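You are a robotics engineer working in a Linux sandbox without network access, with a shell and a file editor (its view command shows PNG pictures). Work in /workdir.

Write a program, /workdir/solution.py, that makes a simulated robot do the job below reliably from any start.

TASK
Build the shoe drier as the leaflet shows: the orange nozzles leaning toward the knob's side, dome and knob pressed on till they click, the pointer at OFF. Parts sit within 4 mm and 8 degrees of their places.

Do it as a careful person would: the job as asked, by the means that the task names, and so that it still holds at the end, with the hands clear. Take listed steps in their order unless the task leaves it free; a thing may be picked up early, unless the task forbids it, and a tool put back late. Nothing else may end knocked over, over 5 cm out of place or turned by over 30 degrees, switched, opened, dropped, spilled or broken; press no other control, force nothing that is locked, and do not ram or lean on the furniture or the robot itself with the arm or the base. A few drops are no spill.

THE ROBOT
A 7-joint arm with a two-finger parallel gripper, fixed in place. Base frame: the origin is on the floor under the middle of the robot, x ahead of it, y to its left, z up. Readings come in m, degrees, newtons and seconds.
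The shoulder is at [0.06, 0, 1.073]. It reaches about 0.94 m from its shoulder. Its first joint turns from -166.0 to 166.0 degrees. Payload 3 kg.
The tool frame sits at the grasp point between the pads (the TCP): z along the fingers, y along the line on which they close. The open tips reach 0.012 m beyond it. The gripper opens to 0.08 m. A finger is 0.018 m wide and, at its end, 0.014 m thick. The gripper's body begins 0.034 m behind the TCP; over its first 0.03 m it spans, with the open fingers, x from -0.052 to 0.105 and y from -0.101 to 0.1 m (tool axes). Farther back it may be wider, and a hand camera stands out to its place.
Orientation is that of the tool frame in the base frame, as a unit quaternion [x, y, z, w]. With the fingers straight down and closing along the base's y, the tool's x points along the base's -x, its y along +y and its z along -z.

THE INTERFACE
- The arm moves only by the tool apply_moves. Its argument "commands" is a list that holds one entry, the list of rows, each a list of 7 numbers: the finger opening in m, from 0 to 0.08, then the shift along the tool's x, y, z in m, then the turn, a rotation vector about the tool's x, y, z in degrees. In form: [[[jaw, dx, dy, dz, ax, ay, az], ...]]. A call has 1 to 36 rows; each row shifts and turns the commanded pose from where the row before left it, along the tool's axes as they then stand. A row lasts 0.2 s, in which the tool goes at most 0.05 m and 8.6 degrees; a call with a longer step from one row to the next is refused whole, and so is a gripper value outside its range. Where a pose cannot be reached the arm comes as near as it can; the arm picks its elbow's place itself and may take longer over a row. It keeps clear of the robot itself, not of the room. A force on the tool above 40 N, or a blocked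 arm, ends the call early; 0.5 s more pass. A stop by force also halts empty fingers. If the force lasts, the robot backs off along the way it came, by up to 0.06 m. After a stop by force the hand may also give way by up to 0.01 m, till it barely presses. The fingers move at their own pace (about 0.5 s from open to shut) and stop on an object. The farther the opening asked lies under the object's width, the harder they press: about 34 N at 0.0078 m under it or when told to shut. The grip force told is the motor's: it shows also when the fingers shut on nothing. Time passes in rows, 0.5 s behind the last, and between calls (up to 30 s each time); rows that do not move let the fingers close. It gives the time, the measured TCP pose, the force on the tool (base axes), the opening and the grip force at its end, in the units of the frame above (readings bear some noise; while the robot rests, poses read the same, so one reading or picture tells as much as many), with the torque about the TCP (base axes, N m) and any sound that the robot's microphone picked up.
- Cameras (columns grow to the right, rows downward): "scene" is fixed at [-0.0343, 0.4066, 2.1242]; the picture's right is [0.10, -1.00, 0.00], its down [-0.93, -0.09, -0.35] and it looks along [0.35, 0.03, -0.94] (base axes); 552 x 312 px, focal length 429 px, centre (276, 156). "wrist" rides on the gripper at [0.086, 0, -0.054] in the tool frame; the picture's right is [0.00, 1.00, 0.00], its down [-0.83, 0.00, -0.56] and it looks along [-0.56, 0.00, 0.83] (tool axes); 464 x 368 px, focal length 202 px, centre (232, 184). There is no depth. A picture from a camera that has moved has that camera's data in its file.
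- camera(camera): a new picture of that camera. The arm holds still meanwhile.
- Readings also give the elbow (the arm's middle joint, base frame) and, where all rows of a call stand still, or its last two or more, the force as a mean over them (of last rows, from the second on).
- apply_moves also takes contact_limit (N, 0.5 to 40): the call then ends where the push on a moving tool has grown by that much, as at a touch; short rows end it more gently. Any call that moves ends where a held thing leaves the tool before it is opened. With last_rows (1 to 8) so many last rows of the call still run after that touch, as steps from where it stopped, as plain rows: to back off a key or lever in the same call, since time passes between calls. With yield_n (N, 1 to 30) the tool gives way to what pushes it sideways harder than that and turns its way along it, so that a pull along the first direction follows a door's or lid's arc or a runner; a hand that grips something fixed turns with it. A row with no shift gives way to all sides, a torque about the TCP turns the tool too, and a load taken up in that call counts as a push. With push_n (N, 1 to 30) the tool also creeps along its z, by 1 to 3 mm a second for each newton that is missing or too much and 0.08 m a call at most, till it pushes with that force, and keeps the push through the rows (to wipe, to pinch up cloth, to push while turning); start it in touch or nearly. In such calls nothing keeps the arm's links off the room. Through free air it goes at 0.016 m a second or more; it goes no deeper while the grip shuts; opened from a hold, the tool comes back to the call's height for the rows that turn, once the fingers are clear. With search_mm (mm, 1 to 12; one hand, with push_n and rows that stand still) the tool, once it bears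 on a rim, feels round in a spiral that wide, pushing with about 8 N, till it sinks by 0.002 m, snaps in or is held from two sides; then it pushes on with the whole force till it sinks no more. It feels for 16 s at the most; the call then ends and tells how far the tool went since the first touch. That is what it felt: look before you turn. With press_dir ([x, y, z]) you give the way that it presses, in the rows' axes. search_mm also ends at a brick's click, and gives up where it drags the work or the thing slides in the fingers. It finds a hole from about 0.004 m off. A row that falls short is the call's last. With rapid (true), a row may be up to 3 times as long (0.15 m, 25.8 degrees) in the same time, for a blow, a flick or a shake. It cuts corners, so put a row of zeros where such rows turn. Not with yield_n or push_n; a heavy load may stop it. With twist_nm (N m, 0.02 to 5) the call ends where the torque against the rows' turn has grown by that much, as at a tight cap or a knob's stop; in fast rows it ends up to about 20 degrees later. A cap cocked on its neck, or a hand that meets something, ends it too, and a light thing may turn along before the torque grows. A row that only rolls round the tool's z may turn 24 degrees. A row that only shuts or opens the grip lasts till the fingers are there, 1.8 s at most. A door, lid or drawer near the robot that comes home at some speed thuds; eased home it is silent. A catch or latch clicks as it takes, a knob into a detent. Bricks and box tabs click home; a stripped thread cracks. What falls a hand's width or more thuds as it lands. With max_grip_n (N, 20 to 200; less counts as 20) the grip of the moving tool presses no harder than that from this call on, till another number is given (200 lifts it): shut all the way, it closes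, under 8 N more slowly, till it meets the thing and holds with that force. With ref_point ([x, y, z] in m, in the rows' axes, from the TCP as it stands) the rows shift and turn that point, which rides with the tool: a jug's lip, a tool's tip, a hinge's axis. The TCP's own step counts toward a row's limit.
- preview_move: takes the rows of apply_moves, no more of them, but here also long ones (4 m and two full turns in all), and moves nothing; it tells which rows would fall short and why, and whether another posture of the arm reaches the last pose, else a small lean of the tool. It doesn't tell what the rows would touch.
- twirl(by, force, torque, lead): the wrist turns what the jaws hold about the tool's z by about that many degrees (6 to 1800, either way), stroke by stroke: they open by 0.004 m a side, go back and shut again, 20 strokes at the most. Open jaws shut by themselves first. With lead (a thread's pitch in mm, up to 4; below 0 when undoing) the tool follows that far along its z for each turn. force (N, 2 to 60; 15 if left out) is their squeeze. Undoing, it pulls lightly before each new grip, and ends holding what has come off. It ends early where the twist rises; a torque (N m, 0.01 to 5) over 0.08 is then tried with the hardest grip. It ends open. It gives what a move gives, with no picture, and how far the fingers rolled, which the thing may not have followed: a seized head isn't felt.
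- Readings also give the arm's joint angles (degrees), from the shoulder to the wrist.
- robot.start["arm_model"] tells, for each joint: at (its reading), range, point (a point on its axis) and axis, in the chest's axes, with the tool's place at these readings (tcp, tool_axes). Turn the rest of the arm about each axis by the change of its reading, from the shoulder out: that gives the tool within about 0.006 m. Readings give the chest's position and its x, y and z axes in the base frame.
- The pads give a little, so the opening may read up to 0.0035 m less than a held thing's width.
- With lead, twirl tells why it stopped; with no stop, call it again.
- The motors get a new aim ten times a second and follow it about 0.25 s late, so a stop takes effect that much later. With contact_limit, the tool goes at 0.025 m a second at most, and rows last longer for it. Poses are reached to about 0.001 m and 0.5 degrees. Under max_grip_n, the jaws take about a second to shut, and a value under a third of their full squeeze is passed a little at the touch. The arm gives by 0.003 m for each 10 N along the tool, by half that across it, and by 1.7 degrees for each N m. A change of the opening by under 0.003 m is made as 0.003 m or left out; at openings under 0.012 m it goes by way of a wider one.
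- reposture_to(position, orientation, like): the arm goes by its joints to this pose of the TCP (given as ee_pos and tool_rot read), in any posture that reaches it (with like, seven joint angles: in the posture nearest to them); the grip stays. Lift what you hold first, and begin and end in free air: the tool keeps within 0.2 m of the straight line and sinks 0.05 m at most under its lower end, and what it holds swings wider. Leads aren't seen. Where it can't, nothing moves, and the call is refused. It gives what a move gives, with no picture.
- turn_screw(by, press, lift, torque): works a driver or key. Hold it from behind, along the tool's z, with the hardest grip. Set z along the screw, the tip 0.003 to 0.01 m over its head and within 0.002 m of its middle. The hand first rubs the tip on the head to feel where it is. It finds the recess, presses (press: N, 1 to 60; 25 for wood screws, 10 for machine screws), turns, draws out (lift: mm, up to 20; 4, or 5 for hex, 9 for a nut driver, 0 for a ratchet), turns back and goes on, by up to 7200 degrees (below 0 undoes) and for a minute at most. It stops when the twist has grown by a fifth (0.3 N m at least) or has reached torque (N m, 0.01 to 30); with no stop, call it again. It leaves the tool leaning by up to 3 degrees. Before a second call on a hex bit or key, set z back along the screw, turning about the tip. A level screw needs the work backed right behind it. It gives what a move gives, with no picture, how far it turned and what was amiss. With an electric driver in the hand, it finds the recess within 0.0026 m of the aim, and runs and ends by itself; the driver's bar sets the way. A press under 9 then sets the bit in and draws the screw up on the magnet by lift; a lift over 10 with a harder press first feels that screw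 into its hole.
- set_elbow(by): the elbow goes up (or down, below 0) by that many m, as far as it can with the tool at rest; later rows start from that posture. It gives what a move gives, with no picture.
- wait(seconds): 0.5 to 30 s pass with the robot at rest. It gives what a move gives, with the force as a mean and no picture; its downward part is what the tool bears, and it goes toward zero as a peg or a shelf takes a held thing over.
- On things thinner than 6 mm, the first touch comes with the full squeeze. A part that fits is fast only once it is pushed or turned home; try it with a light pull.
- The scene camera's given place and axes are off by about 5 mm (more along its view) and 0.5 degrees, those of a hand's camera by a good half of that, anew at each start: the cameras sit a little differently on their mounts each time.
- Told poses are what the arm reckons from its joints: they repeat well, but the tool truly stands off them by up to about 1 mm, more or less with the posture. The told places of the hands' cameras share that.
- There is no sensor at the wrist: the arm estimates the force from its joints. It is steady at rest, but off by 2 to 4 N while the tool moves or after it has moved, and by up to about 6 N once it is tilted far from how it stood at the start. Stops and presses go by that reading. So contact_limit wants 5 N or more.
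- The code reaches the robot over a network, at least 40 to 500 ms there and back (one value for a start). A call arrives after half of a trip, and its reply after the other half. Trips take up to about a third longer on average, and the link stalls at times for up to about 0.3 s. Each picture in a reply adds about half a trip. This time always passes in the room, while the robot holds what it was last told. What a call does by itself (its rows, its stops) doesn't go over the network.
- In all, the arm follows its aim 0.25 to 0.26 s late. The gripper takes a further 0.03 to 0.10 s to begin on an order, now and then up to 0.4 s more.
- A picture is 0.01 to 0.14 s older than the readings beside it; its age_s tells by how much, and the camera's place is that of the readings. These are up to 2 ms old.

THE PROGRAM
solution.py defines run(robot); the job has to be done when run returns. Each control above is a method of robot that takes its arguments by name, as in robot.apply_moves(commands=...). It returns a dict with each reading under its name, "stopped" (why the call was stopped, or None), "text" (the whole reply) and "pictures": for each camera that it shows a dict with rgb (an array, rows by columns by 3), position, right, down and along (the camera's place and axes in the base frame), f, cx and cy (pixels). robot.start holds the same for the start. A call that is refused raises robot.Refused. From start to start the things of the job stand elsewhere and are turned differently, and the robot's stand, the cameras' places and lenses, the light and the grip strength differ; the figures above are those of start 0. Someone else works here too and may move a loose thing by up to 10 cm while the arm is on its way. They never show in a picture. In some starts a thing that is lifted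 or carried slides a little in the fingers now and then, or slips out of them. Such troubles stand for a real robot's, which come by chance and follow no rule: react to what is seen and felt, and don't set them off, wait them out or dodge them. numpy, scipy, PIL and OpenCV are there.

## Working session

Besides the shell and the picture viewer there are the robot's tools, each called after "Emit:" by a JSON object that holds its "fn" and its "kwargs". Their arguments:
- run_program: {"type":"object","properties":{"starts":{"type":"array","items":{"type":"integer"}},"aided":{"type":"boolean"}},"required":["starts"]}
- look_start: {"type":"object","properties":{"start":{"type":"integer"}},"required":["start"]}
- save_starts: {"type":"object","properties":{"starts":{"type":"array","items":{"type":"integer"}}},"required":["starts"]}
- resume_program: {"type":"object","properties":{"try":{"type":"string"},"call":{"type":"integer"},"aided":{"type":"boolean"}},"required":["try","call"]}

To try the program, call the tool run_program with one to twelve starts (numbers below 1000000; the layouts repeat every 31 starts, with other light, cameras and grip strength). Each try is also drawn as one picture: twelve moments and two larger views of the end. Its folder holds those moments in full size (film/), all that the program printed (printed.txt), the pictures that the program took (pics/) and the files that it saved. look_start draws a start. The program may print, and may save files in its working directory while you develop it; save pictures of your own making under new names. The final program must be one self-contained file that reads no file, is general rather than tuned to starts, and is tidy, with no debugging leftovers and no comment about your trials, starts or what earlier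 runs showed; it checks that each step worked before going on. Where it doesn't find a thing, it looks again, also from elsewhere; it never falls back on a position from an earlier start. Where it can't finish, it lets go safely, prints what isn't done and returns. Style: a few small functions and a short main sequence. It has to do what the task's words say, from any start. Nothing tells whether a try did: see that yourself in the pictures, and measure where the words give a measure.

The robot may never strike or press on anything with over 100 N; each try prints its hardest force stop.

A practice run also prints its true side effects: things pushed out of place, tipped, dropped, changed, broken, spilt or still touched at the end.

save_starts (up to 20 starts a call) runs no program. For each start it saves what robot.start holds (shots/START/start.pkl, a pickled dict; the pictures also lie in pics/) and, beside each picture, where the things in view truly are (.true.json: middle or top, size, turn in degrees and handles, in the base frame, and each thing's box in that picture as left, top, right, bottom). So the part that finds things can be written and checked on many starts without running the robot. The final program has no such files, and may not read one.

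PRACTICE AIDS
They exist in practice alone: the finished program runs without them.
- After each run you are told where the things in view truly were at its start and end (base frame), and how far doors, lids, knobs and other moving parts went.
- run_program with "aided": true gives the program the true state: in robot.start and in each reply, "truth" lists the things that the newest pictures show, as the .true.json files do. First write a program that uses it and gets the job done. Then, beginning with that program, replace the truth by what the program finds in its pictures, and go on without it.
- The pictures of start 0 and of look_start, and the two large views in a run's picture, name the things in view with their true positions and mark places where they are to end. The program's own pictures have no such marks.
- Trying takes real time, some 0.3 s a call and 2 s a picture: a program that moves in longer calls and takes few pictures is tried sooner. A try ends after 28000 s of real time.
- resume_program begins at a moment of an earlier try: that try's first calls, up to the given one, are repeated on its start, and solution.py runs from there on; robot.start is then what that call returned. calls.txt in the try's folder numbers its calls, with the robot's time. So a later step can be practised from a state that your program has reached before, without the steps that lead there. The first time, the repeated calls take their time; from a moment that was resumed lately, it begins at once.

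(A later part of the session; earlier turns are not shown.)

Emit:
{"fn": "run_program", "kwargs": {"starts": [17,0,2,12,29,11,23,27], "aided": true}}

```text
start 17: the program ran to its end; ended at 268 s after 147 calls; force stops 0; side effects: none; picture: runs/014_start17/film.png
truly, at the start (base frame, m): drier base middle [0.387, 0.516, 0.779], turned -48.0 degrees; cedar plug middle [0.23, 0.452, 0.755], turned 33.0 degrees; drip collar middle [0.216, 0.675, 0.751], turned -40.0 degrees; long air duct middle [0.227, 0.806, 0.82], turned -68.0 degrees; shoe nozzle middle [0.604, 0.266, 0.771], turned -143.0 degrees; short air duct middle [0.602, 0.425, 0.79], turned -43.0 degrees; glove nozzle middle [0.387, 0.157, 0.775], turned 45.0 degrees; drip collar middle [0.094, 0.773, 0.751], turned -7.0 degrees; long air duct middle [0.044, 0.619, 0.82], turned 76.0 degrees; shoe nozzle middle [0.684, 0.221, 0.771], turned 4.0 degrees; short air duct middle [0.54, 0.31, 0.79], turned -83.0 degrees; glove nozzle middle [0.546, 0.103, 0.775], turned -149.0 degrees; vent dome middle [0.099, 0.527, 0.758], turned 28.0 degrees; timer knob middle [0.305, 0.254, 0.75], turned 74.0 degrees
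truly, at the end (base frame, m): drier base middle [0.387, 0.516, 0.779], turned -48.0 degrees; cedar plug middle [0.253, 0.485, 0.758], turned -35.0 degrees; drip collar middle [0.216, 0.675, 0.751], turned -40.0 degrees; long air duct middle [0.227, 0.806, 0.82], turned -68.0 degrees; shoe nozzle middle [0.604, 0.266, 0.771], turned -143.0 degrees; short air duct middle [0.602, 0.425, 0.79], turned -43.0 degrees; glove nozzle middle [0.387, 0.157, 0.775], turned 45.0 degrees; drip collar middle [0.094, 0.773, 0.751], turned -7.0 degrees; long air duct middle [0.044, 0.619, 0.82], turned 76.0 degrees; shoe nozzle middle [0.684, 0.221, 0.771], turned 4.0 degrees; short air duct middle [0.54, 0.31, 0.79], turned -83.0 degrees; glove nozzle middle [0.546, 0.103, 0.775], turned -149.0 degrees; vent dome middle [0.099, 0.527, 0.758], turned 28.0 degrees; timer knob middle [0.305, 0.254, 0.75], turned 74.0 degrees
Trouble: the plug slipped out of the fingers
Trouble: the plug is not where it was
Trouble: the plug is not where it was
Trouble: the plug is not where it was
Not mounted: plug, dome, knob, collar, collar, long duct, long duct, shoe nozzle, shoe nozzle, short duct, short duct, glove nozzle, glove nozzle

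start 0: the program ran to its end; ended at 653 s after 376 calls; force stops 0; side effects: none; picture: runs/014_start0/film.png
truly, at the start (base frame, m): drier base middle [0.561, 0.499, 0.779], turned -134.0 degrees; cedar plug middle [0.579, 0.34, 0.755], turned 134.0 degrees; drip collar middle [0.307, 0.573, 0.751], turned -167.0 degrees; long air duct middle [0.381, 0.301, 0.82], turned 48.0 degrees; shoe nozzle middle [0.702, 0.281, 0.771], turned -8.0 degrees; short air duct middle [0.63, 0.304, 0.79], turned -33.0 degrees; glove nozzle middle [0.465, 0.292, 0.775], turned -15.0 degrees; drip collar middle [0.265, 0.762, 0.751], turned 132.0 degrees; long air duct middle [0.095, 0.718, 0.82], turned -72.0 degrees; shoe nozzle middle [0.635, 0.157, 0.771], turned 100.0 degrees; short air duct middle [0.775, 0.472, 0.79], turned -47.0 degrees; glove nozzle middle [0.7, 0.106, 0.775], turned 24.0 degrees; vent dome middle [0.198, 0.488, 0.758], turned 150.0 degrees; timer knob middle [0.596, 0.257, 0.75], turned -137.0 degrees
truly, at the end (base frame, m): drier base middle [0.56, 0.499, 0.779], turned -134.0 degrees; drip collar middle [0.627, 0.518, 0.806], turned 46.0 degrees; long air duct middle [0.627, 0.518, 0.875], turned -135.0 degrees; shoe nozzle middle [0.535, 0.44, 0.964], turned -133.0 degrees; short air duct middle [0.437, 0.452, 0.845], turned 45.0 degrees; glove nozzle middle [0.606, 0.623, 0.912], turned 45.0 degrees; drip collar middle [0.543, 0.432, 0.806], turned -134.0 degrees; long air duct middle [0.543, 0.432, 0.875], turned 45.0 degrees; shoe nozzle middle [0.619, 0.527, 0.964], turned -136.0 degrees; short air duct middle [0.605, 0.623, 0.845], turned 46.0 degrees; glove nozzle middle [0.437, 0.452, 0.912], turned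 -135.0 degrees; vent dome middle [0.555, 0.567, 0.814], turned 161.0 degrees; timer knob middle [0.492, 0.503, 0.807], turned -135.0 degrees
The shoe drier is built.

start 2: the program ran to its end; ended at 369 s after 193 calls; force stops 0; side effects: gd cedar is still touched; picture: runs/014_start2/film.png
truly, at the start (base frame, m): drier base middle [0.493, 0.55, 0.779], turned 57.0 degrees; cedar plug middle [0.29, 0.432, 0.755], turned 58.0 degrees; drip collar middle [0.32, 0.834, 0.751], turned 98.0 degrees; long air duct middle [0.284, 0.64, 0.82], turned -98.0 degrees; shoe nozzle middle [0.392, 0.324, 0.771], turned -159.0 degrees; short air duct middle [0.661, 0.333, 0.79], turned -15.0 degrees; glove nozzle middle [0.544, 0.32, 0.775], turned -51.0 degrees; drip collar middle [0.088, 0.703, 0.751], turned -36.0 degrees; long air duct middle [0.384, 0.684, 0.82], turned -158.0 degrees; shoe nozzle middle [0.601, 0.404, 0.771], turned 108.0 degrees; short air duct middle [0.694, 0.524, 0.79], turned -48.0 degrees; glove nozzle middle [0.64, 0.269, 0.775], turned -104.0 degrees; vent dome middle [0.21, 0.559, 0.758], turned -95.0 degrees; timer knob middle [0.491, 0.25, 0.75], turned 108.0 degrees
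truly, at the end (base frame, m): drier base middle [0.477, 0.496, 0.779], turned 57.0 degrees; cedar plug middle [0.334, 0.293, 1.137], turned 102.0 degrees; drip collar middle [0.32, 0.834, 0.751], turned 98.0 degrees; long air duct middle [0.284, 0.64, 0.82], turned -98.0 degrees; shoe nozzle middle [0.392, 0.324, 0.771], turned -159.0 degrees; short air duct middle [0.661, 0.333, 0.79], turned -15.0 degrees; glove nozzle middle [0.544, 0.32, 0.775], turned -51.0 degrees; drip collar middle [0.088, 0.703, 0.751], turned -36.0 degrees; long air duct middle [0.384, 0.684, 0.82], turned -158.0 degrees; shoe nozzle middle [0.601, 0.404, 0.771], turned 108.0 degrees; short air duct middle [0.694, 0.524, 0.79], turned -48.0 degrees; glove nozzle middle [0.64, 0.269, 0.775], turned -104.0 degrees; vent dome middle [0.21, 0.559, 0.758], turned -95.0 degrees; timer knob middle [0.491, 0.25, 0.75], turned 108.0 degrees
Trouble: the base is not where it was
Trouble: the base is not where it was
Trouble: the base is not where it was
Trouble: the base is not where it was
Not mounted: plug, dome, knob, collar, collar, long duct, long duct, shoe nozzle, shoe nozzle, short duct, short duct, glove nozzle, glove nozzle

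start 12: the program ran to its end; ended at 465 s after 263 calls; force stops 0; side effects: gd dish0 is still touched; picture: runs/014_start12/film.png
truly, at the start (base frame, m): drier base middle [0.496, 0.525, 0.779], turned -44.0 degrees; cedar plug middle [0.359, 0.44, 0.755], turned 148.0 degrees; drip collar middle [0.579, 0.708, 0.751], turned 22.0 degrees; long air duct middle [0.317, 0.622, 0.82], turned 141.0 degrees; shoe nozzle middle [0.699, 0.363, 0.771], turned 60.0 degrees; short air duct middle [0.71, 0.479, 0.79], turned -80.0 degrees; glove nozzle middle [0.677, 0.261, 0.775], turned -139.0 degrees; drip collar middle [0.207, 0.773, 0.751], turned -80.0 degrees; long air duct middle [0.336, 0.688, 0.82], turned -170.0 degrees; shoe nozzle middle [0.743, 0.159, 0.771], turned -100.0 degrees; short air duct middle [0.772, 0.28, 0.79], turned -49.0 degrees; glove nozzle middle [0.653, 0.126, 0.775], turned 180.0 degrees; vent dome middle [0.184, 0.622, 0.758], turned 52.0 degrees; timer knob middle [0.468, 0.326, 0.75], turned -150.0 degrees
truly, at the end (base frame, m): drier base middle [0.496, 0.525, 0.779], turned -45.0 degrees; drip collar middle [0.3, 0.328, 1.14], turned -161.0 degrees; long air duct middle [0.317, 0.622, 0.82], turned 141.0 degrees; shoe nozzle middle [0.699, 0.363, 0.771], turned 60.0 degrees; short air duct middle [0.71, 0.479, 0.79], turned -80.0 degrees; glove nozzle middle [0.677, 0.261, 0.775], turned -139.0 degrees; drip collar middle [0.477, 0.592, 0.806], turned 136.0 degrees; long air duct middle [0.336, 0.688, 0.82], turned -170.0 degrees; shoe nozzle middle [0.743, 0.159, 0.771], turned -100.0 degrees; short air duct middle [0.772, 0.28, 0.79], turned -49.0 degrees; glove nozzle middle [0.653, 0.126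, 0.775], turned 180.0 degrees; vent dome middle [0.427, 0.519, 0.814], turned 161.0 degrees; timer knob middle [0.491, 0.456, 0.807], turned -44.0 degrees
Trouble: the collar slipped out of the fingers
Trouble: it found no way there; nothing moved
Trouble: it found no way there; nothing moved
Trouble: it found no way there; nothing moved
Not mounted: collar, long duct, long duct, shoe nozzle, shoe nozzle, short duct, short duct, glove nozzle, glove nozzle

start 29: the program ran to its end; ended at 808 s after 511 calls; force stops 0; side effects: none; picture: runs/014_start29/film.png
truly, at the start (base frame, m): drier base middle [0.457, 0.477, 0.779], turned -39.0 degrees; cedar plug middle [0.557, 0.635, 0.755], turned 99.0 degrees; drip collar middle [0.215, 0.586, 0.751], turned 9.0 degrees; long air duct middle [0.501, 0.684, 0.82], turned -180.0 degrees; shoe nozzle middle [0.655, 0.269, 0.771], turned 172.0 degrees; short air duct middle [0.766, 0.386, 0.79], turned -23.0 degrees; glove nozzle middle [0.611, 0.205, 0.775], turned 166.0 degrees; drip collar middle [0.09, 0.693, 0.751], turned -108.0 degrees; long air duct middle [0.453, 0.831, 0.82], turned 169.0 degrees; shoe nozzle middle [0.682, 0.091, 0.771], turned 106.0 degrees; short air duct middle [0.769, 0.264, 0.79], turned -85.0 degrees; glove nozzle middle [0.552, 0.097, 0.775], turned 170.0 degrees; vent dome middle [0.368, 0.341, 0.758], turned -121.0 degrees; timer knob middle [0.483, 0.235, 0.75], turned 14.0 degrees
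truly, at the end (base frame, m): drier base middle [0.457, 0.477, 0.779], turned -39.0 degrees; drip collar middle [0.525, 0.466, 0.806], turned -39.0 degrees; long air duct middle [0.525, 0.465, 0.875], turned 141.0 degrees; shoe nozzle middle [0.517, 0.456, 0.964], turned -40.0 degrees; short air duct middle [0.515, 0.358, 0.845], turned 141.0 degrees; glove nozzle middle [0.516, 0.359, 0.912], turned 141.0 degrees; drip collar middle [0.431, 0.541, 0.806], turned -39.0 degrees; long air duct middle [0.468, 0.446, 0.817], turned 48.0 degrees; shoe nozzle middle [0.424, 0.532, 0.85], turned -38.0 degrees; short air duct middle [0.329, 0.509, 0.845], turned 143.0 degrees; glove nozzle middle [0.329, 0.509, 0.912], turned 141.0 degrees; vent dome middle [0.389, 0.464, 0.814], turned -174.0 degrees; timer knob middle [0.459, 0.408, 0.807], turned -39.0 degrees
Trouble: it found no way there; nothing moved
Trouble: the shoe nozzle does not go in
Trouble: the shoe nozzle does not sit on its seat
The shoe drier is built.

start 11: the program ran to its end; ended at 557 s after 302 calls; force stops 2, the hardest at 130 N; side effects: none; picture: runs/014_start11/film.png
truly, at the start (base frame, m): drier base middle [0.534, 0.385, 0.779], turned -44.0 degrees; cedar plug middle [0.361, 0.553, 0.755], turned 103.0 degrees; drip collar middle [0.253, 0.626, 0.751], turned -47.0 degrees; long air duct middle [0.535, 0.712, 0.82], turned -130.0 degrees; shoe nozzle middle [0.674, 0.243, 0.771], turned -62.0 degrees; short air duct middle [0.711, 0.17, 0.79], turned -74.0 degrees; glove nozzle middle [0.638, 0.124, 0.775], turned 128.0 degrees; drip collar middle [0.385, 0.725, 0.751], turned 155.0 degrees; long air duct middle [0.223, 0.482, 0.82], turned 102.0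 degrees; shoe nozzle middle [0.81, 0.077, 0.771], turned 88.0 degrees; short air duct middle [0.764, 0.232, 0.79], turned -19.0 degrees; glove nozzle middle [0.691, 0.048, 0.775], turned -86.0 degrees; vent dome middle [0.353, 0.276, 0.758], turned -173.0 degrees; timer knob middle [0.454, 0.19, 0.75], turned 15.0 degrees
truly, at the end (base frame, m): drier base middle [0.534, 0.384, 0.779], turned -44.0 degrees; drip collar middle [0.515, 0.451, 0.806], turned -45.0 degrees; long air duct middle [0.515, 0.451, 0.875], turned 135.0 degrees; shoe nozzle middle [0.659, 0.255, 0.757], turned -10.0 degrees; short air duct middle [0.394, 0.246, 0.79], turned -143.0 degrees; glove nozzle middle [0.638, 0.124, 0.775], turned 128.0 degrees; drip collar middle [0.601, 0.367, 0.806], turned -44.0 degrees; long air duct middle [0.83, 0.274, 0.753], turned 105.0 degrees; shoe nozzle middle [0.507, 0.442, 0.964], turned -44.0 degrees; short air duct middle [0.765, 0.23, 0.79], turned -19.0 degrees; glove nozzle middle [0.691, 0.048, 0.775], turned -86.0 degrees; vent dome middle [0.465, 0.378, 0.814], turned -58.0 degrees; timer knob middle [0.53, 0.316, 0.807], turned -44.0 degrees
Trouble: the shoe nozzle does not go in
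Trouble: the arm was stopped on its way
Trouble: the arm was stopped on its way
Trouble: the shoe nozzle is not where it was
Not mounted: shoe nozzle, short duct, short duct, glove nozzle, glove nozzle

start 23: the program ran to its end; ended at 324 s after 201 calls; force stops 0; side effects: none; picture: runs/014_start23/film.png
truly, at the start (base frame, m): drier base middle [0.631, 0.491, 0.779], turned 133.0 degrees; cedar plug middle [0.402, 0.749, 0.755], turned -87.0 degrees; drip collar middle [0.23, 0.526, 0.751], turned -27.0 degrees; long air duct middle [0.353, 0.797, 0.82], turned -30.0 degrees; shoe nozzle middle [0.594, 0.326, 0.771], turned -150.0 degrees; short air duct middle [0.776, 0.318, 0.79], turned -61.0 degrees; glove nozzle middle [0.565, 0.141, 0.775], turned 119.0 degrees; drip collar middle [0.254, 0.706, 0.751], turned 153.0 degrees; long air duct middle [0.478, 0.326, 0.82], turned -59.0 degrees; shoe nozzle middle [0.701, 0.249, 0.771], turned -124.0 degrees; short air duct middle [0.771, 0.206, 0.79], turned -29.0 degrees; glove nozzle middle [0.666, 0.17, 0.775], turned 74.0 degrees; vent dome middle [0.334, 0.376, 0.758], turned -25.0 degrees; timer knob middle [0.512, 0.364, 0.75], turned -40.0 degrees
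truly, at the end (base frame, m): drier base middle [0.631, 0.491, 0.779], turned 133.0 degrees; drip collar middle [0.565, 0.512, 0.806], turned -48.0 degrees; long air duct middle [0.353, 0.797, 0.82], turned -30.0 degrees; shoe nozzle middle [0.594, 0.326, 0.771], turned -150.0 degrees; short air duct middle [0.776, 0.318, 0.79], turned -61.0 degrees; glove nozzle middle [0.565, 0.141, 0.775], turned 119.0 degrees; drip collar middle [0.647, 0.424, 0.806], turned 133.0 degrees; long air duct middle [0.406, 0.284, 0.757], turned -60.0 degrees; shoe nozzle middle [0.701, 0.249, 0.771], turned -124.0 degrees; short air duct middle [0.771, 0.206, 0.79], turned -29.0 degrees; glove nozzle middle [0.666, 0.17, 0.775], turned 74.0 degrees; vent dome middle [0.699, 0.494, 0.814], turned -136.0 degrees; timer knob middle [0.638, 0.56, 0.807], turned 134.0 degrees
Trouble: there is no clear way for the arm
Trouble: there is no clear way for the arm
Trouble: there is no clear way for the arm
Trouble: the long duct is not where it was
Not mounted: long duct, long duct, shoe nozzle, shoe nozzle, short duct, short duct, glove nozzle, glove nozzle

start 27: the program ran to its end; ended at 582 s after 346 calls; force stops 4, the hardest at 54 N; side effects: gd paddle1 is still touched; picture: runs/014_start27/film.png
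truly, at the start (base frame, m): drier base middle [0.561, 0.381, 0.779], turned -44.0 degrees; cedar plug middle [0.529, 0.165, 0.755], turned -124.0 degrees; drip collar middle [0.407, 0.552, 0.751], turned -117.0 degrees; long air duct middle [0.698, 0.49, 0.82], turned 25.0 degrees; shoe nozzle middle [0.683, 0.228, 0.771], turned -66.0 degrees; short air duct middle [0.778, 0.254, 0.79], turned -58.0 degrees; glove nozzle middle [0.638, 0.164, 0.775], turned -19.0 degrees; drip collar middle [0.31, 0.72, 0.751], turned 137.0 degrees; long air duct middle [0.422, 0.715, 0.82], turned -120.0 degrees; shoe nozzle middle [0.788, 0.179, 0.771], turned 119.0 degrees; short air duct middle [0.896, 0.317, 0.79], turned -41.0 degrees; glove nozzle middle [0.68, 0.054, 0.775], turned 139.0 degrees; vent dome middle [0.309, 0.47, 0.758], turned -125.0 degrees; timer knob middle [0.412, 0.339, 0.75], turned 55.0 degrees
truly, at the end (base frame, m): drier base middle [0.56, 0.381, 0.779], turned -44.0 degrees; drip collar middle [0.628, 0.363, 0.806], turned -44.0 degrees; long air duct middle [0.541, 0.447, 0.875], turned 135.0 degrees; shoe nozzle middle [0.619, 0.355, 0.964], turned -45.0 degrees; short air duct middle [0.608, 0.257, 0.845], turned 135.0 degrees; glove nozzle middle [0.638, 0.164, 0.775], turned -19.0 degrees; drip collar middle [0.542, 0.447, 0.806], turned -44.0 degrees; long air duct middle [0.627, 0.363, 0.875], turned -45.0 degrees; shoe nozzle middle [0.532, 0.439, 0.964], turned -46.0 degrees; short air duct middle [0.467, 0.035, 1.077], turned -175.0 degrees; glove nozzle middle [0.459, 0.032, 1.144], turned 5.0 degrees; vent dome middle [0.492, 0.375, 0.814], turned -23.0 degrees; timer knob middle [0.556, 0.312, 0.807], turned -45.0 degrees
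Trouble: the arm was stopped on its way
Trouble: the arm was stopped on its way
Trouble: the arm was stopped on its way
Trouble: the arm was stopped on its way
Not mounted: glove nozzle, glove nozzle
```

```bash
cd /workdir; python lg.py 014
```

```text
== 014_start0
  [193] TRUTH foam insoles box [0.419, 1.083, 0.795] -37.0 tilt 0 d9.000
  ASIDE short duct
  ASIDE short duct
  [400] shoe nozzle = press False clicked False d[1.1, 0.2, 11.1] r[0.2, -0.2, -0.4]
  [407] TRUTH long air duct [0.619, 0.524, 0.918] -134.0 tilt 5 d0.016 held
  [408] TRUTH shoe nozzle [0.618, 0.527, 1.02] -134.0 tilt 5 d0.002 held
  [409] shoe nozzle grip d[-3.0, 2.2, 1.4] r[1.6, 2.4, 0.3] a0.62 MULTI
  [414] TRUTH long air duct [0.62, 0.525, 0.899] -134.0 tilt 4 d0.012 held
  [419] TRUTH long air duct [0.621, 0.524, 0.899] -135.0 tilt 5 d0.001 held
  [431] shoe nozzle = press False clicked False d[-2.9, -3.1, 23.5] r[-0.5, 0.1, 1.3]
  [663] end 653.4 real 816 cpu 47 None
  low: 411:fit long duct 0.36, 440:fit long duct 0.35
== 014_start11
  [153] TRUTH foam insoles box [0.419, 1.012, 0.795] -37.0 tilt 0 d9.000
  ASIDE long duct
  ASIDE short duct
  [444] shoe nozzle = press False clicked False d[0.5, 0.3, 18.1] r[0.4, -0.1, 0.1]
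  [451] TRUTH long air duct [0.594, 0.379, 0.91] -44.0 tilt 8 d0.014 held
  [457] TRUTH long air duct [0.595, 0.38, 0.9] -44.0 tilt 10 d0.010 held
  [462] TRUTH long air duct [0.595, 0.376, 0.899] -44.0 tilt 6 d0.004 held
  [467] TRUTH long air duct [0.595, 0.375, 0.899] -43.0 tilt 6 d0.001 held
  [475] shoe nozzle = press False clicked False d[-0.1, 0.3, 23.5] r[0.3, 0.1, 0.4]
  [494] shoe nozzle = press False clicked False d[5.3, -6.4, 24.3] r[-0.0, -0.3, 0.1]
  [496] !! mount the shoe nozzle does not go in
  ASIDE shoe nozzle
  [500] shoe nozzle #288 rep t533.3 [687.0, 249.5, 947.7] F[-1.1, 1.1, -1.2] w0.0341   the force on the tool passed its limit at 73 N (the readings are from after the stop); the commanded pose is now the measured one [21.7, 32.3, 0.8, 89.8, -3.7, 63.
  [501] !! set_down the arm was stopped on its way
  ASIDE shoe nozzle
  [506] shoe nozzle #290 rep t536.7 [691.2, 250.7, 901.3] F[0.4, 0.9, 0.4] w0.0335   the force on the tool passed its limit at 130 N (the readings are from after the stop); the commanded pose is now the measured one [22.3, 36.6, 0.4, 89.9, -5.3, 59.4
  [507] !! set_down the arm was stopped on its way
  ASIDE shoe nozzle
  [515] TRUTH shoe nozzle [0.67, 0.242, 0.832] -61.0 tilt 27 d0.061 held
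  [516] TRUTH long air duct [0.83, 0.274, 0.753] 105.0 tilt 90 d0.276
  [517] TRUTH short air duct [0.765, 0.229, 0.79] -19.0 tilt 1 d0.003
  [518] shoe nozzle grip d[8.6, 4.3, -1.9] r[7.5, -14.3, 2.6] a0.37 MULTI
  [525] TRUTH shoe nozzle [0.659, 0.255, 0.757] -10.0 tilt 90 d0.024 held
  [527] !! inspect the shoe nozzle is not where it was
  [533] end 556.5 real 705 cpu 44 2, the hardest at 130 N
  low: 454:fit long duct 0.25, 484:fit long duct 0.36, 518:grip 0.37, 526:settle shoe nozzle 0.19
== 014_start12
  [154] TRUTH foam insoles box [0.419, 1.154, 0.795] -37.0 tilt 0 d9.000
  [165] !! grasp the collar slipped out of the fingers
  ASIDE collar
  [259] REFUSED reposture_to it found no way there; nothing moved
  ASIDE collar
  ASIDE collar
  [322] REFUSED reposture_to it found no way there; nothing moved
  ASIDE collar
  ASIDE collar
  [385] REFUSED reposture_to it found no way there; nothing moved
  [389] end 465.2 real 427 cpu 83 None
== 014_start17
  [45] !! grasp the plug slipped out of the fingers
  [56] TRUTH cedar plug [0.253, 0.485, 0.758] -35.0 tilt 90 d0.040
  [95] !! inspect the plug is not where it was
  [145] !! inspect the plug is not where it was
  [195] !! inspect the plug is not where it was
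  [202] end 268.2 real 237 cpu 55 None
  low: 94:settle plug 0.28, 144:settle plug 0.29, 194:settle plug 0.29
== 014_start2
  [35] TRUTH drier base [0.477, 0.496, 0.779] 57.0 tilt 0 d0.056
  [54] !! line_up the base is not where it was
  ASIDE plug
  [124] !! line_up the base is not where it was
  ASIDE plug
  [194] !! line_up the base is not where it was
  ASIDE plug
  [264] !! line_up the base is not where it was
  [269] end 368.8 real 346 cpu 59 None
  low: 53:fit base 0.14, 123:fit base 0.13, 193:fit base 0.13, 263:fit base 0.14
== 014_start23
  [35] TRUTH foam insoles box [0.454, 1.048, 0.795] -37.0 tilt 0 d9.000
  [62] plug = press False clicked False d[-0.1, -0.9, 10.5] r[0.0, 0.4, 0.1]
  [132] TRUTH long air duct [0.406, 0.284, 0.757] -60.0 tilt 90 d0.104
  ASIDE knob
  [145] !! set_down there is no clear way for the arm
  ASIDE knob
  [161] !! survey there is no clear way for the arm
  [166] !! survey there is no clear way for the arm
  [325] !! inspect the long duct is not where it was
  [331] end 324.2 real 327 cpu 47 None
  low: 42:settle plug 0.40, 324:settle long duct 0.07
== 014_start27
  ASIDE knob
  [183] TRUTH foam insoles box [0.49, 1.012, 0.795] -37.0 tilt 0 d9.000
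  ASIDE short duct
  [471] short duct grip d[2.2, -1.4, 0.7] r[-0.7, -1.4, -0.0] a0.56 MULTI
  [567] glove nozzle = press False clicked False d[1.0, 0.5, 12.3] r[-0.3, -0.1, 0.1]
  [579] TRUTH short air duct [0.439, 0.422, 0.868] 136.0 tilt 4 d0.006 held
  [584] TRUTH glove nozzle [0.437, 0.426, 0.943] -44.0 tilt 9 d0.006 held
  [587] glove nozzle #335 app t553.1 [437.7, 427.0, 956.7] F[-0.2, -1.3, 0.0] w0.0207   stopped in row 2: the force on the tool passed its limit at 48 N (the readings are from after the stop); the commanded pose is now the measured one
  [588] !! line_up the arm was stopped on its way
  ASIDE glove nozzle
  [595] glove nozzle #339 app t567.9 [686.3, 54.7, 871.6] F[-0.6, 2.4, 1.8] w0.0207   stopped in row 22: the force on the tool passed its limit at 54 N (the readings are from after the stop); the commanded pose is now the measured one
  [596] !! set_down the arm was stopped on its way
  ASIDE glove nozzle
  [601] glove nozzle #341 rep t571.2 [689.7, 54.3, 865.9] F[0.3, 1.2, 3.9] w0.0214   the force on the tool passed its limit at 54 N (the readings are from after the stop); the commanded pose is now the measured one [2.3, 30.6, 2.9, 106.7, -2.2, 45.3, 
  [602] !! set_down the arm was stopped on its way
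  ASIDE glove nozzle
  [607] glove nozzle #343 rep t574.3 [688.5, 52.2, 862.3] F[-1.2, -1.1, 4.4] w0.0219   the force on the tool passed its limit at 48 N (the readings are from after the stop); the commanded pose is now the measured one [3.0, 31.0, 1.9, 106.5, -1.5, 45.6
  [608] !! set_down the arm was stopped on its way
  [613] end 581.4 real 666 cpu 52 4, the hardest at 54 N
== 014_start29
  [231] TRUTH foam insoles box [0.419, 1.083, 0.795] -37.0 tilt 0 d9.000
  ASIDE long duct
  [245] REFUSED reposture_to it found no way there; nothing moved
  ASIDE long duct
  [252] collar grip d[1.3, -0.9, -0.5] r[-0.2, -0.2, -11.7] a0.58 MULTI
  ASIDE long duct
  [311] collar grip d[-0.0, -1.6, -0.8] r[0.2, -0.0, 0.0] a0.68 MULTI
  [391] long duct = press False clicked False d[0.9, 0.0, 23.3] r[0.0, -0.3, 0.4]
  [451] shoe nozzle = press False clicked False d[0.9, 2.2, 13.2] r[0.4, -0.2, 0.1]
  [458] TRUTH long air duct [0.42, 0.525, 0.915] -38.0 tilt 9 d0.024 held
  [459] TRUTH shoe nozzle [0.423, 0.53, 1.022] -38.0 tilt 9 d0.003 held
  [460] shoe nozzle grip d[-5.2, -6.9, 1.7] r[-11.9, 9.4, -0.2] a0.53 MULTI
  [465] TRUTH shoe nozzle [0.418, 0.528, 1.003] -39.0 tilt 11 d0.014 held
  [466] shoe nozzle grip d[-7.1, -9.6, 0.8] r[-12.2, 8.5, -0.1] a0.73 MULTI
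  [481] shoe nozzle = press False clicked False d[0.6, 1.0, 23.9] r[0.4, 0.2, -0.1]
  [500] shoe nozzle = press False clicked False d[0.5, 0.4, 11.7] r[0.2, -0.4, -0.1]
  [502] !! mount the shoe nozzle does not go in
  ASIDE shoe nozzle
  [510] TRUTH long air duct [0.468, 0.446, 0.817] 48.0 tilt 93 d0.084
  [511] TRUTH shoe nozzle [0.681, 0.09, 0.816] 106.0 tilt 8 d0.045 held
  [512] shoe nozzle grip d[-4.4, -1.5, 0.2] r[-0.2, 1.9, 0.2] a0.60 MULTI
  [584] shoe nozzle #358 app t583.8 [429.5, 538.6, 966.5] F[-1.0, -1.1, -0.5] w0.0504  thud
  [590] !! check the shoe nozzle does not sit on its seat
  [818] glove nozzle = press False clicked False d[0.5, 0.6, 11.0] r[0.1, -0.2, 0.2]
  [847] end 808.0 real 980 cpu 81 None
  low: 462:fit long duct 0.21, 574:fit long duct 0.25, 589:fit shoe nozzle 0.01, 827:fit short duct 0.41
```

```bash
cd /workdir && p(){ echo "--- $1"; sed -n "$2p" runs/014_start$1/log.txt | cut -c1-${3:-150}; }; p 0 385,447; p 11 430,448; p 29 438,454;  p 29 806,835; p 27 552,570
```

```text
--- 0
   #225 app t373.8 [624.0, 155.5, 966.7] F[2.5, 0.0, -1.2] w0.0346      
   #226 rep t380.7 [627.1, 518.0, 1029.7] F[1.2, -0.3, -0.1] w0.0346    [42.7, 47.3, -0.6, 53.4, 0.3, 79.5, 86.5]  
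   #227 app t381.8 [628.2, 517.8, 1030.5] F[0.6, -0.8, -0.8] w0.0346      
   #228 shot 54
     grip d[-0.5, 0.3, 0.7] r[-0.5, 0.3, -0.2] a0.63 
     fit base d[0.2, 0.2, -0.2] r[0.0, -0.0, 0.1] a0.83
     fit long duct d[-0.0, 0.0, 0.1] r[0.0, -0.1, -0.2] a0.73
   #229 app t383.6 [627.4, 518.7, 1002.4] F[2.4, -2.1, -0.2] w0.0346      
   #230 shot 55
     grip d[0.3, -0.8, 0.2] r[-0.2, -0.0, -0.0] a0.62 
     fit base d[0.0, 0.1, 0.0] r[0.1, -0.0, -0.1] a0.82
   #231 app t385.0 [627.5, 517.3, 1002.7] F[1.5, -2.1, -0.6] w0.0346      
 > press shoe nozzle
   #232 app t387.3 [626.8, 517.7, 988.6] F[1.2, -1.6, -0.8] w0.0346 {'contact_limit': 7}  CL   
   #233 app t389.2 [627.0, 517.7, 988.5] F[0.7, -1.5, 0.2] w0.0346 {'contact_limit': 10}  CL   
   #234 app t392.6 [628.3, 518.2, 985.8] F[0.4, -1.0, -0.2] w0.0346 {'contact_limit': 22}  CL   
  = press False clicked False d[1.1, 0.2, 11.1] r[0.2, -0.2, -0.4]
   #235 app t395.8 [627.0, 517.5, 1009.9] F[1.2, -0.8, -2.5] w0.0346 {'contact_limit': 7}     
 > line_up shoe nozzle
   #236 app t396.8 [627.4, 517.8, 1030.3] F[0.9, -1.5, -1.7] w0.0346      
   #237 rep t397.7 [628.4, 518.6, 1029.5] F[1.0, -0.5, -1.9] w0.0346    [42.6, 46.9, -0.4, 54.2, 0.6, 78.5, 86.5]  
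   #238 app t398.7 [627.2, 518.8, 1029.6] F[0.8, -0.1, -2.3] w0.0346      
   #239 shot 56
  TRUTH long air duct [0.619, 0.524, 0.918] -134.0 tilt 5 d0.016 held
  TRUTH shoe nozzle [0.618, 0.527, 1.02] -134.0 tilt 5 d0.002 held
     grip d[-3.0, 2.2, 1.4] r[1.6, 2.4, 0.3] a0.62 MULTI
     fit base d[-0.3, 0.0, 0.3] r[0.1, -0.0, 0.1] a0.82
     fit long duct d[-0.0, 0.1, -0.0] r[-0.8, -1.1, -0.6] a0.36
   #240 app t401.2 [625.9, 520.7, 1012.2] F[0.1, 0.4, 12.9] w0.0346      
   #241 shot 57
  TRUTH long air duct [0.62, 0.525, 0.899] -134.0 tilt 4 d0.012 held
     grip d[-0.8, 0.4, 0.0] r[0.4, 0.4, 0.1] a0.64 
     fit base d[-0.2, -0.9, -0.7] r[0.0, -0.0, -0.1] a0.79
   #242 app t402.8 [626.1, 519.4, 1003.9] F[-1.7, -1.6, 17.5] w0.0346      
   #243 shot 58
  TRUTH long air duct [0.621, 0.524, 0.899] -135.0 tilt 5 d0.001 held
     grip d[0.6, -0.4, -0.5] r[-0.5, 0.6, -1.2] a0.55 
     fit base d[0.4, 0.8, 0.1] r[0.0, -0.0, -0.0] a0.81
   #244 app t404.2 [624.9, 519.7, 1004.1] F[-1.1, -1.1, 22.5] w0.0346      
   #245 shot 59
     grip d[0.1, 0.1, -0.5] r[0.2, 0.3, 0.1] a0.58 
     fit base d[-0.1, 0.3, -0.0] r[0.0, -0.0, -0.0] a0.82
   #246 app t405.6 [624.7, 519.7, 1004.0] F[-1.3, -1.9, 24.5] w0.0346      
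 > press shoe nozzle
   #247 app t406.9 [625.0, 519.9, 1003.8] F[0.0, 1.0, 0.6] w0.0346 {'contact_limit': 7}  CL   
   #248 app t424.0 [621.9, 517.3, 1000.6] F[0.3, -0.7, 6.4] w0.0346 {'push_n': 8}    force: [0.4, 0.34, 6.77]|moment: [0.3, -0.08, -0.04]|grip_width: 
   #249 app t426.2 [621.9, 517.4, 997.9] F[1.6, 0.1, 1.0] w0.0346 {'contact_limit': 10}  CL   
  = press False clicked False d[-2.9, -3.1, 23.5] r[-0.5, 0.1, 1.3]
   #250 app t429.5 [621.9, 516.7, 1022.4] F[0.5, 0.0, -1.8] w0.0346 {'contact_limit': 7}     
 > line_up shoe nozzle
   #251 app t430.6 [622.1, 516.5, 1042.3] F[0.8, -1.6, -2.9] w0.0346      
   #252 rep t431.4 [628.1, 517.5, 1042.1] F[0.8, -1.9, -2.1] w0.0346    [44.3, 44.3, -1.9, 57.3, -2.3, 76.2, 86.9]  
   #253 app t432.7 [628.1, 517.7, 1030.0] F[0.9, -1.1, -0.9] w0.0346      
   #254 shot 60
     grip d[-0.6, 0.8, 0.9] r[1.5, 0.5, 0.7] a0.60 
     fit base d[0.0, -0.3, 0.0] r[-0.0, -0.0, -0.0] a0.80
     fit long duct d[0.1, 0.1, -0.0] r[-1.3, -0.9, -1.6] a0.35
   #255 app t434.5 [625.7, 521.6, 1000.7] F[1.1, -2.1, -0.7] w0.0346      
   #256 shot 61
     grip d[0.0, 0.5, -0.3] r[0.8, 1.0, 0.5] a0.66 
     fit base d[0.1, 0.3, 0.0] r[0.0, -0.1, 0.0] a0.82
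   #257 app t435.9 [624.7, 521.4, 1002.0] F[-0.3, -0.9, -1.5] w0.0346      
 > press shoe nozzle
--- 11
   #251 rep t446.1 [598.5, 369.7, 1030.9] F[-0.6, 1.4, 0.0] w0.0343    [33.0, 20.5, 1.5, 96.5, -0.4, 63.6, -11.8]  
   #252 app t447.3 [599.6, 368.7, 1030.7] F[-0.6, 1.3, 0.6] w0.0343      
   #253 shot 59
     grip d[-0.1, 0.8, 0.9] r[0.3, -0.3, 0.1] a0.71 
     fit base d[-0.2, 0.1, 0.1] r[0.0, -0.0, 0.0] a0.90
     fit long duct d[-0.0, -0.0, 0.1] r[0.1, -0.0, 0.1] a0.81
   #254 app t449.5 [598.5, 367.9, 1002.3] F[-0.3, 0.7, 0.0] w0.0343      
   #255 shot 60
     grip d[0.3, 0.1, 0.2] r[-0.0, -0.1, 0.1] a0.72 
     fit base d[0.1, -0.1, 0.1] r[0.1, 0.0, -0.0] a0.87
   #256 app t451.3 [598.7, 367.9, 1002.4] F[-0.2, 0.3, 0.2] w0.0343      
 > press shoe nozzle
   #257 app t453.3 [599.8, 367.6, 993.5] F[0.3, -1.2, 0.4] w0.0343 {'contact_limit': 7}  CL   
   #258 app t455.7 [599.5, 367.8, 993.2] F[0.6, 0.1, 0.4] w0.0343 {'contact_limit': 10}  CL   
   #259 app t458.6 [599.3, 367.4, 992.9] F[-0.4, 0.4, 0.2] w0.0343 {'contact_limit': 22}  CL   
  = press False clicked False d[0.5, 0.3, 18.1] r[0.4, -0.1, 0.1]
   #260 app t462.0 [599.0, 366.5, 1017.2] F[0.7, 1.3, -1.7] w0.0343 {'contact_limit': 7}     
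 > line_up shoe nozzle
   #261 app t463.3 [599.6, 366.8, 1036.7] F[-0.6, 1.2, -2.0] w0.0343      
--- 29
   #267 app t424.5 [432.0, 540.5, 1031.2] F[-1.2, 0.3, -1.1] w0.0344      
   #268 shot 65
     grip d[-0.7, -0.6, 0.6] r[-0.0, 0.2, 0.1] a0.63 
     fit base d[-0.4, -0.5, 0.2] r[-0.0, -0.1, 0.0] a0.79
     fit long duct d[-0.0, -0.0, 0.1] r[-0.0, 0.1, -0.8] a0.75
   #269 app t426.1 [432.0, 541.1, 1001.8] F[-0.4, 0.2, 0.8] w0.0344      
   #270 shot 66
     grip d[0.1, 0.4, -0.2] r[0.4, 0.2, -0.2] a0.68 
     fit base d[0.3, 0.3, 0.1] r[-0.0, -0.1, 0.0] a0.79
   #271 app t427.3 [432.0, 541.3, 1003.3] F[-0.7, 0.7, -0.5] w0.0344      
 > press shoe nozzle
   #272 app t429.1 [431.8, 541.4, 993.5] F[-1.0, 0.9, 0.7] w0.0344 {'contact_limit': 7}  CL   
   #273 app t430.8 [431.6, 541.7, 993.2] F[-1.4, 0.8, 0.3] w0.0344 {'contact_limit': 10}  CL   
   #274 app t434.0 [432.6, 543.0, 988.6] F[-0.5, 2.4, -0.5] w0.0344 {'contact_limit': 22}  CL   
  = press False clicked False d[0.9, 2.2, 13.2] r[0.4, -0.2, 0.1]
   #275 app t437.2 [431.4, 542.1, 1012.7] F[-0.5, 0.6, -1.0] w0.0344 {'contact_limit': 7}     
 > line_up shoe nozzle
--- 29
   #488 shot 120
     grip d[0.4, -0.3, 0.2] r[0.1, -0.2, 0.6] a0.60 
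     fit base d[0.7, -0.3, 0.9] r[0.0, -0.0, -0.1] a0.83
     fit short duct d[-0.0, 0.0, -0.1] r[0.0, -0.1, 0.1] a0.63
   #489 app t776.7 [516.1, 358.4, 953.3] F[-0.8, 0.2, -0.3] w0.0204      
   #490 shot 121
     grip d[0.1, -0.4, -0.3] r[-0.2, -0.2, -0.2] a0.59 
     fit base d[-0.4, 0.2, 0.6] r[-0.0, -0.1, 0.0] a0.83
   #491 app t777.9 [515.6, 358.3, 954.4] F[-0.3, 0.8, -0.4] w0.0204      
 > press glove nozzle
   #492 app t779.6 [516.1, 358.2, 944.8] F[-0.2, 0.9, 0.4] w0.0204 {'contact_limit': 7}  CL   
   #493 app t781.4 [515.7, 357.8, 944.6] F[0.3, 0.2, 0.3] w0.0204 {'contact_limit': 10}  CL   
   #494 app t784.2 [516.0, 358.7, 940.9] F[0.0, -0.5, -0.6] w0.0206 {'contact_limit': 22}  CL   
  = press False clicked False d[0.5, 0.6, 11.0] r[0.1, -0.2, 0.2]
   #495 app t787.4 [516.0, 357.8, 966.9] F[-1.3, -0.3, -1.8] w0.0206 {'contact_limit': 7}     
 > line_up glove nozzle
   #496 app t788.4 [516.1, 357.8, 986.6] F[0.2, 0.6, -0.8] w0.0206      
   #497 rep t789.1 [516.1, 357.8, 986.6] F[0.2, 0.7, -0.7] w0.0206    [37.1, 10.7, 0.8, 117.8, 1.0, 51.6, 76.1]  
   #498 app t790.1 [516.1, 358.9, 984.3] F[0.4, 0.2, -0.5] w0.0206      
   #499 shot 122
     grip d[0.8, -0.8, 0.0] r[-0.8, -0.8, 0.1] a0.64 
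     fit base d[-0.0, -0.0, 0.8] r[-0.0, 0.0, 0.1] a0.82
     fit short duct d[0.0, 0.1, 0.0] r[-0.5, 0.2, -0.6] a0.41
   #500 app t791.6 [516.3, 359.3, 954.1] F[-1.5, 1.5, -0.1] w0.0206      
   #501 shot 123
     grip d[0.3, 0.2, 0.4] r[0.5, 0.2, -0.1] a0.59 
     fit base d[0.3, -0.1, 0.6] r[0.0, 0.0, 0.0] a0.83
   #502 app t792.8 [516.5, 359.4, 953.2] F[-1.7, 0.9, -0.2] w0.0206      
 > press glove nozzle
   #503 app t795.0 [517.4, 359.4, 939.8] F[-1.5, -0.1, 0.4] w0.0206 {'contact_limit': 7}  CL   
--- 27
   #316 app t523.8 [679.6, 54.8, 1057.0] F[-0.5, 0.3, 0.7] w0.0203      
   #317 rep t529.9 [435.8, 424.1, 1056.6] F[-1.0, -2.5, 0.9] w0.0203    [43.9, 4.2, 4.9, 115.5, -1.0, 60.7, 93.3]  
   #318 app t532.2 [435.1, 423.7, 983.0] F[-0.6, 2.3, 1.1] w0.0203      
   #319 shot 75
     grip d[-0.3, -1.6, -0.0] r[-0.6, 0.3, -0.1] a0.58 
     fit base d[-0.3, 0.2, 0.7] r[0.1, 0.1, 0.1] a0.85
     fit short duct d[-0.0, 0.0, -0.1] r[0.1, -0.1, -0.2] a0.73
   #320 app t534.0 [435.1, 424.5, 953.0] F[-0.9, 0.2, -0.2] w0.0203      
   #321 shot 76
     grip d[0.2, -0.3, -0.4] r[0.3, 0.1, 1.1] a0.57 
     fit base d[0.1, -0.1, 0.5] r[0.1, 0.1, 0.0] a0.85
   #322 app t535.6 [434.1, 425.0, 953.3] F[-0.9, 0.5, -0.5] w0.0203      
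 > press glove nozzle
   #323 app t537.5 [435.5, 425.3, 942.5] F[-1.0, 2.8, 1.9] w0.0203 {'contact_limit': 7}  CL   
   #324 app t539.4 [435.5, 425.2, 942.3] F[-0.6, 1.6, 1.9] w0.0203 {'contact_limit': 10}  CL   
   #325 app t542.0 [435.6, 425.6, 941.6] F[-0.8, 0.3, 3.3] w0.0203 {'contact_limit': 22}  CL   
  = press False clicked False d[1.0, 0.5, 12.3] r[-0.3, -0.1, 0.1]
   #326 app t545.2 [434.6, 424.7, 966.4] F[-0.8, -0.8, -0.3] w0.0203 {'contact_limit': 7}     
 > line_up glove nozzle
```

```bash
cd /workdir && p(){ echo "--- $1"; sed -n "$2p" runs/014_start$1/log.txt | cut -c1-${3:-150}; }; p 17 38,50; p 12 156,170; p 12 255,262; p 23 122,150; p 29 238,262; p 2 28,38
```

```text
--- 17
   #31 app t57.9 [229.3, 450.9, 802.6] F[0.8, 0.7, 0.5] w0.051      
   #32 app t60.0 [229.4, 451.2, 767.6] F[0.6, 0.4, -0.2] w0.051 {'contact_limit': 8}     
   > inspect plug
   #33 shot 10
     settle plug a0.63 d[-0.4, 0.4, 0.1] r[0.0, 0.0, 0.4]
   #34 app t61.2 [227.9, 452.0, 767.8] F[1.1, 1.2, -0.8] w0.051      
   #35 app t62.4 [227.9, 451.9, 767.7] F[1.1, 1.1, -0.8] w0.0347      
   #36 app t63.5 [228.5, 451.7, 812.6] F[1.1, 0.8, -0.4] w0.0   stopped in row 3: the held thing left the tool; the commanded pose is now the measured
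  !! grasp the plug slipped out of the fingers
  !! take the plug slipped out of the fingers
  !! mount the plug slipped out of the fingers
> back_off 
   #37 app t64.7 [228.4, 451.6, 812.2] F[1.0, 1.0, -0.5] w0.012      
--- 12
     settle collar a0.75 d[-0.0, -0.3, -0.0] r[-0.0, 0.0, 3.3]
  > grasp collar
   #96 app t160.7 [206.7, 773.3, 798.7] F[-0.3, 1.4, 0.0] w0.0496      
   #97 app t162.9 [207.8, 773.7, 761.7] F[-0.7, 1.0, 0.2] w0.0496 {'contact_limit': 8}     
   > inspect collar
   #98 shot 25
     settle collar a0.64 d[-0.1, 0.0, -0.6] r[-0.0, 0.1, 0.3]
   #99 app t164.3 [206.7, 773.6, 763.1] F[-1.3, 0.8, -0.3] w0.0496      
   #100 app t165.6 [206.8, 773.7, 763.4] F[-1.5, 0.8, -1.5] w0.0394      
   #101 app t166.9 [207.1, 774.0, 809.2] F[-1.1, 0.2, -1.7] w0.0   stopped in row 3: the held thing left the tool; the commanded pose is now the measu
  !! grasp the collar slipped out of the fingers
  !! take the collar slipped out of the fingers
  !! mount the collar slipped out of the fingers
> back_off 
   #102 app t168.1 [207.0, 773.9, 809.1] F[-2.2, 0.6, -1.8] w0.012      
--- 12
   #161 app t279.0 [579.1, 708.3, 763.0] F[-1.3, 1.2, 0.4] w0.0496      
   #162 app t280.2 [579.1, 708.4, 807.4] F[-1.3, 1.0, 0.3] w0.0496      
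  = take strain 11.1 lean 33 w 0.05
> set_down collar
   #163 app t282.1 [578.3, 708.9, 867.3] F[-2.7, 1.8, -1.6] w0.0496      
   REFUSED reposture_to it found no way there; nothing moved
> back_off 
   #165 app t284.1 [578.2, 708.7, 897.7] F[-1.6, 1.1, -1.0] w0.0496 {'contact_limit': 7}     
--- 23
   #79 app t141.1 [700.8, 493.7, 821.4] F[0.4, 1.4, 0.4] w0.0668      
   #80 app t142.3 [700.2, 493.2, 865.7] F[-1.4, 3.0, -1.4] w0.0668      
 > check dome
   #81 shot 20
     fit base d[-0.3, 0.3, -0.8] r[-0.0, -0.0, -0.0] a0.80
     fit dome d[1.0, -0.1, 1.9] r[0.1, 0.3, 0.1] a0.61
> take knob
   #82 rep t150.2 [512.7, 364.1, 821.9] F[-1.5, 1.9, -1.0] w0.0668    [32.3, 27.4, 1.5, 130.9, -35.3, 0.9, -145.8]  
   #83 app t151.3 [512.4, 363.9, 801.7] F[-1.3, 0.3, -0.5] w0.0448      
 > inspect knob
   #84 shot 21
  TRUTH long air duct [0.406, 0.284, 0.757] -60.0 tilt 90 d0.104 
     settle knob a0.65 d[0.9, 0.2, 0.5] r[-0.0, -0.0, 0.6]
 > grasp knob
   #85 app t152.5 [513.4, 364.5, 791.6] F[-3.0, 2.6, -0.1] w0.0448      
   #86 app t154.4 [513.9, 364.0, 757.0] F[-2.7, 0.9, -0.1] w0.0448 {'contact_limit': 8}     
  > inspect knob
   #87 shot 22
     settle knob a0.69 d[0.6, 0.5, 0.6] r[-0.0, 0.0, -0.2]
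   #88 app t155.5 [513.6, 365.1, 757.2] F[-2.2, 0.7, -0.6] w0.0448      
   #89 app t156.7 [513.6, 365.0, 757.2] F[-2.2, 0.7, -0.6] w0.0292      
   #90 app t157.9 [513.5, 365.2, 802.0] F[-1.3, 1.7, -0.5] w0.0292      
  = take strain 4.4 lean 21 w 0.0288
> set_down knob
  !! set_down there is no clear way for the arm
> back_off 
   #91 app t160.1 [513.1, 364.9, 832.1] F[-0.9, 1.2, -0.6] w0.0292 {'contact_limit': 7}     
 > set_down knob
   #92 rep t161.0 [513.3, 364.7, 822.1] F[-0.8, 2.3, -0.8] w0.0292    [32.3, 27.4, 1.7, 130.9, -33.4, 0.9, -148.0]  
--- 29
   #140 shot 35
     settle long duct a0.68 d[0.2, 0.3, 0.4] r[0.0, -0.0, 0.3]
   #141 app t220.4 [453.7, 831.0, 882.5] F[1.8, -1.6, -1.4] w0.0528      
   #142 app t221.6 [453.7, 831.0, 882.5] F[1.8, -1.6, -1.5] w0.0262      
   #143 app t222.8 [453.7, 832.1, 927.5] F[0.9, -1.1, -2.4] w0.0262      
  = take strain 15.6 lean 45 w 0.036
> set_down long duct
   #144 app t223.9 [449.3, 822.9, 928.1] F[1.4, 0.3, -2.2] w0.0262      
   REFUSED reposture_to it found no way there; nothing moved
> back_off 
   #146 app t225.9 [449.2, 822.9, 957.2] F[1.5, -0.5, -2.8] w0.026 {'contact_limit': 7}     
 > set_down long duct
   #147 rep t226.9 [449.3, 821.6, 928.1] F[1.3, -0.5, -1.7] w0.026    [64.1, 67.0, 1.3, 51.0, 6.3, 17.1, -189.7]  
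   #148 app t227.9 [454.0, 830.8, 927.1] F[0.0, -1.4, -1.9] w0.026      
   #149 shot 36
     grip d[1.3, -0.9, -0.5] r[-0.2, -0.2, -11.7] a0.58 MULTI
   #150 app t230.2 [453.0, 831.9, 898.2] F[1.0, -1.6, -1.2] w0.026      
   #151 app t232.3 [452.4, 831.9, 882.4] F[0.3, -0.8, 4.8] w0.026 {'contact_limit': 7}     
   #152 app t233.9 [452.5, 831.9, 882.3] F[-0.1, -1.2, -1.1] w0.0519      
   #153 app t235.1 [452.3, 831.9, 921.7] F[0.7, -1.0, -2.6] w0.0519      
  > inspect long duct
   #154 shot 37
     settle long duct a0.71 d[0.2, -0.6, 0.4] r[0.0, -0.0, 0.5]
> survey 
   #155 app t237.0 [449.1, 822.5, 1031.1] F[0.5, -1.1, -1.8] w0.0519      
--- 2
   #27 shot 8
  = survey base [494.4, 549.8, 740.0] y57.3 t0.0; leaflet [681.8, 803.1, 741.3] y-44.6 t0.0; shoe nozzle [591.1, 399.1, 740.3] y108.4 t0.0; shoe nozzl
> mount plug
 > take plug
   #28 rep t59.2 [291.2, 431.4, 812.6] F[0.3, -0.7, -0.5] w0.08    [61.5, 19.0, 0.3, 139.0, -0.9, 21.9, 67.3]  
   #29 app t60.3 [292.0, 432.6, 811.1] F[0.4, -0.1, 1.0] w0.051      
  > inspect plug
   #30 shot 9
  TRUTH drier base [0.477, 0.496, 0.779] 57.0 tilt 0 d0.056 
     settle plug a0.51 d[-0.8, 0.5, 0.3] r[0.0, 0.0, 0.3]
  > grasp plug
```

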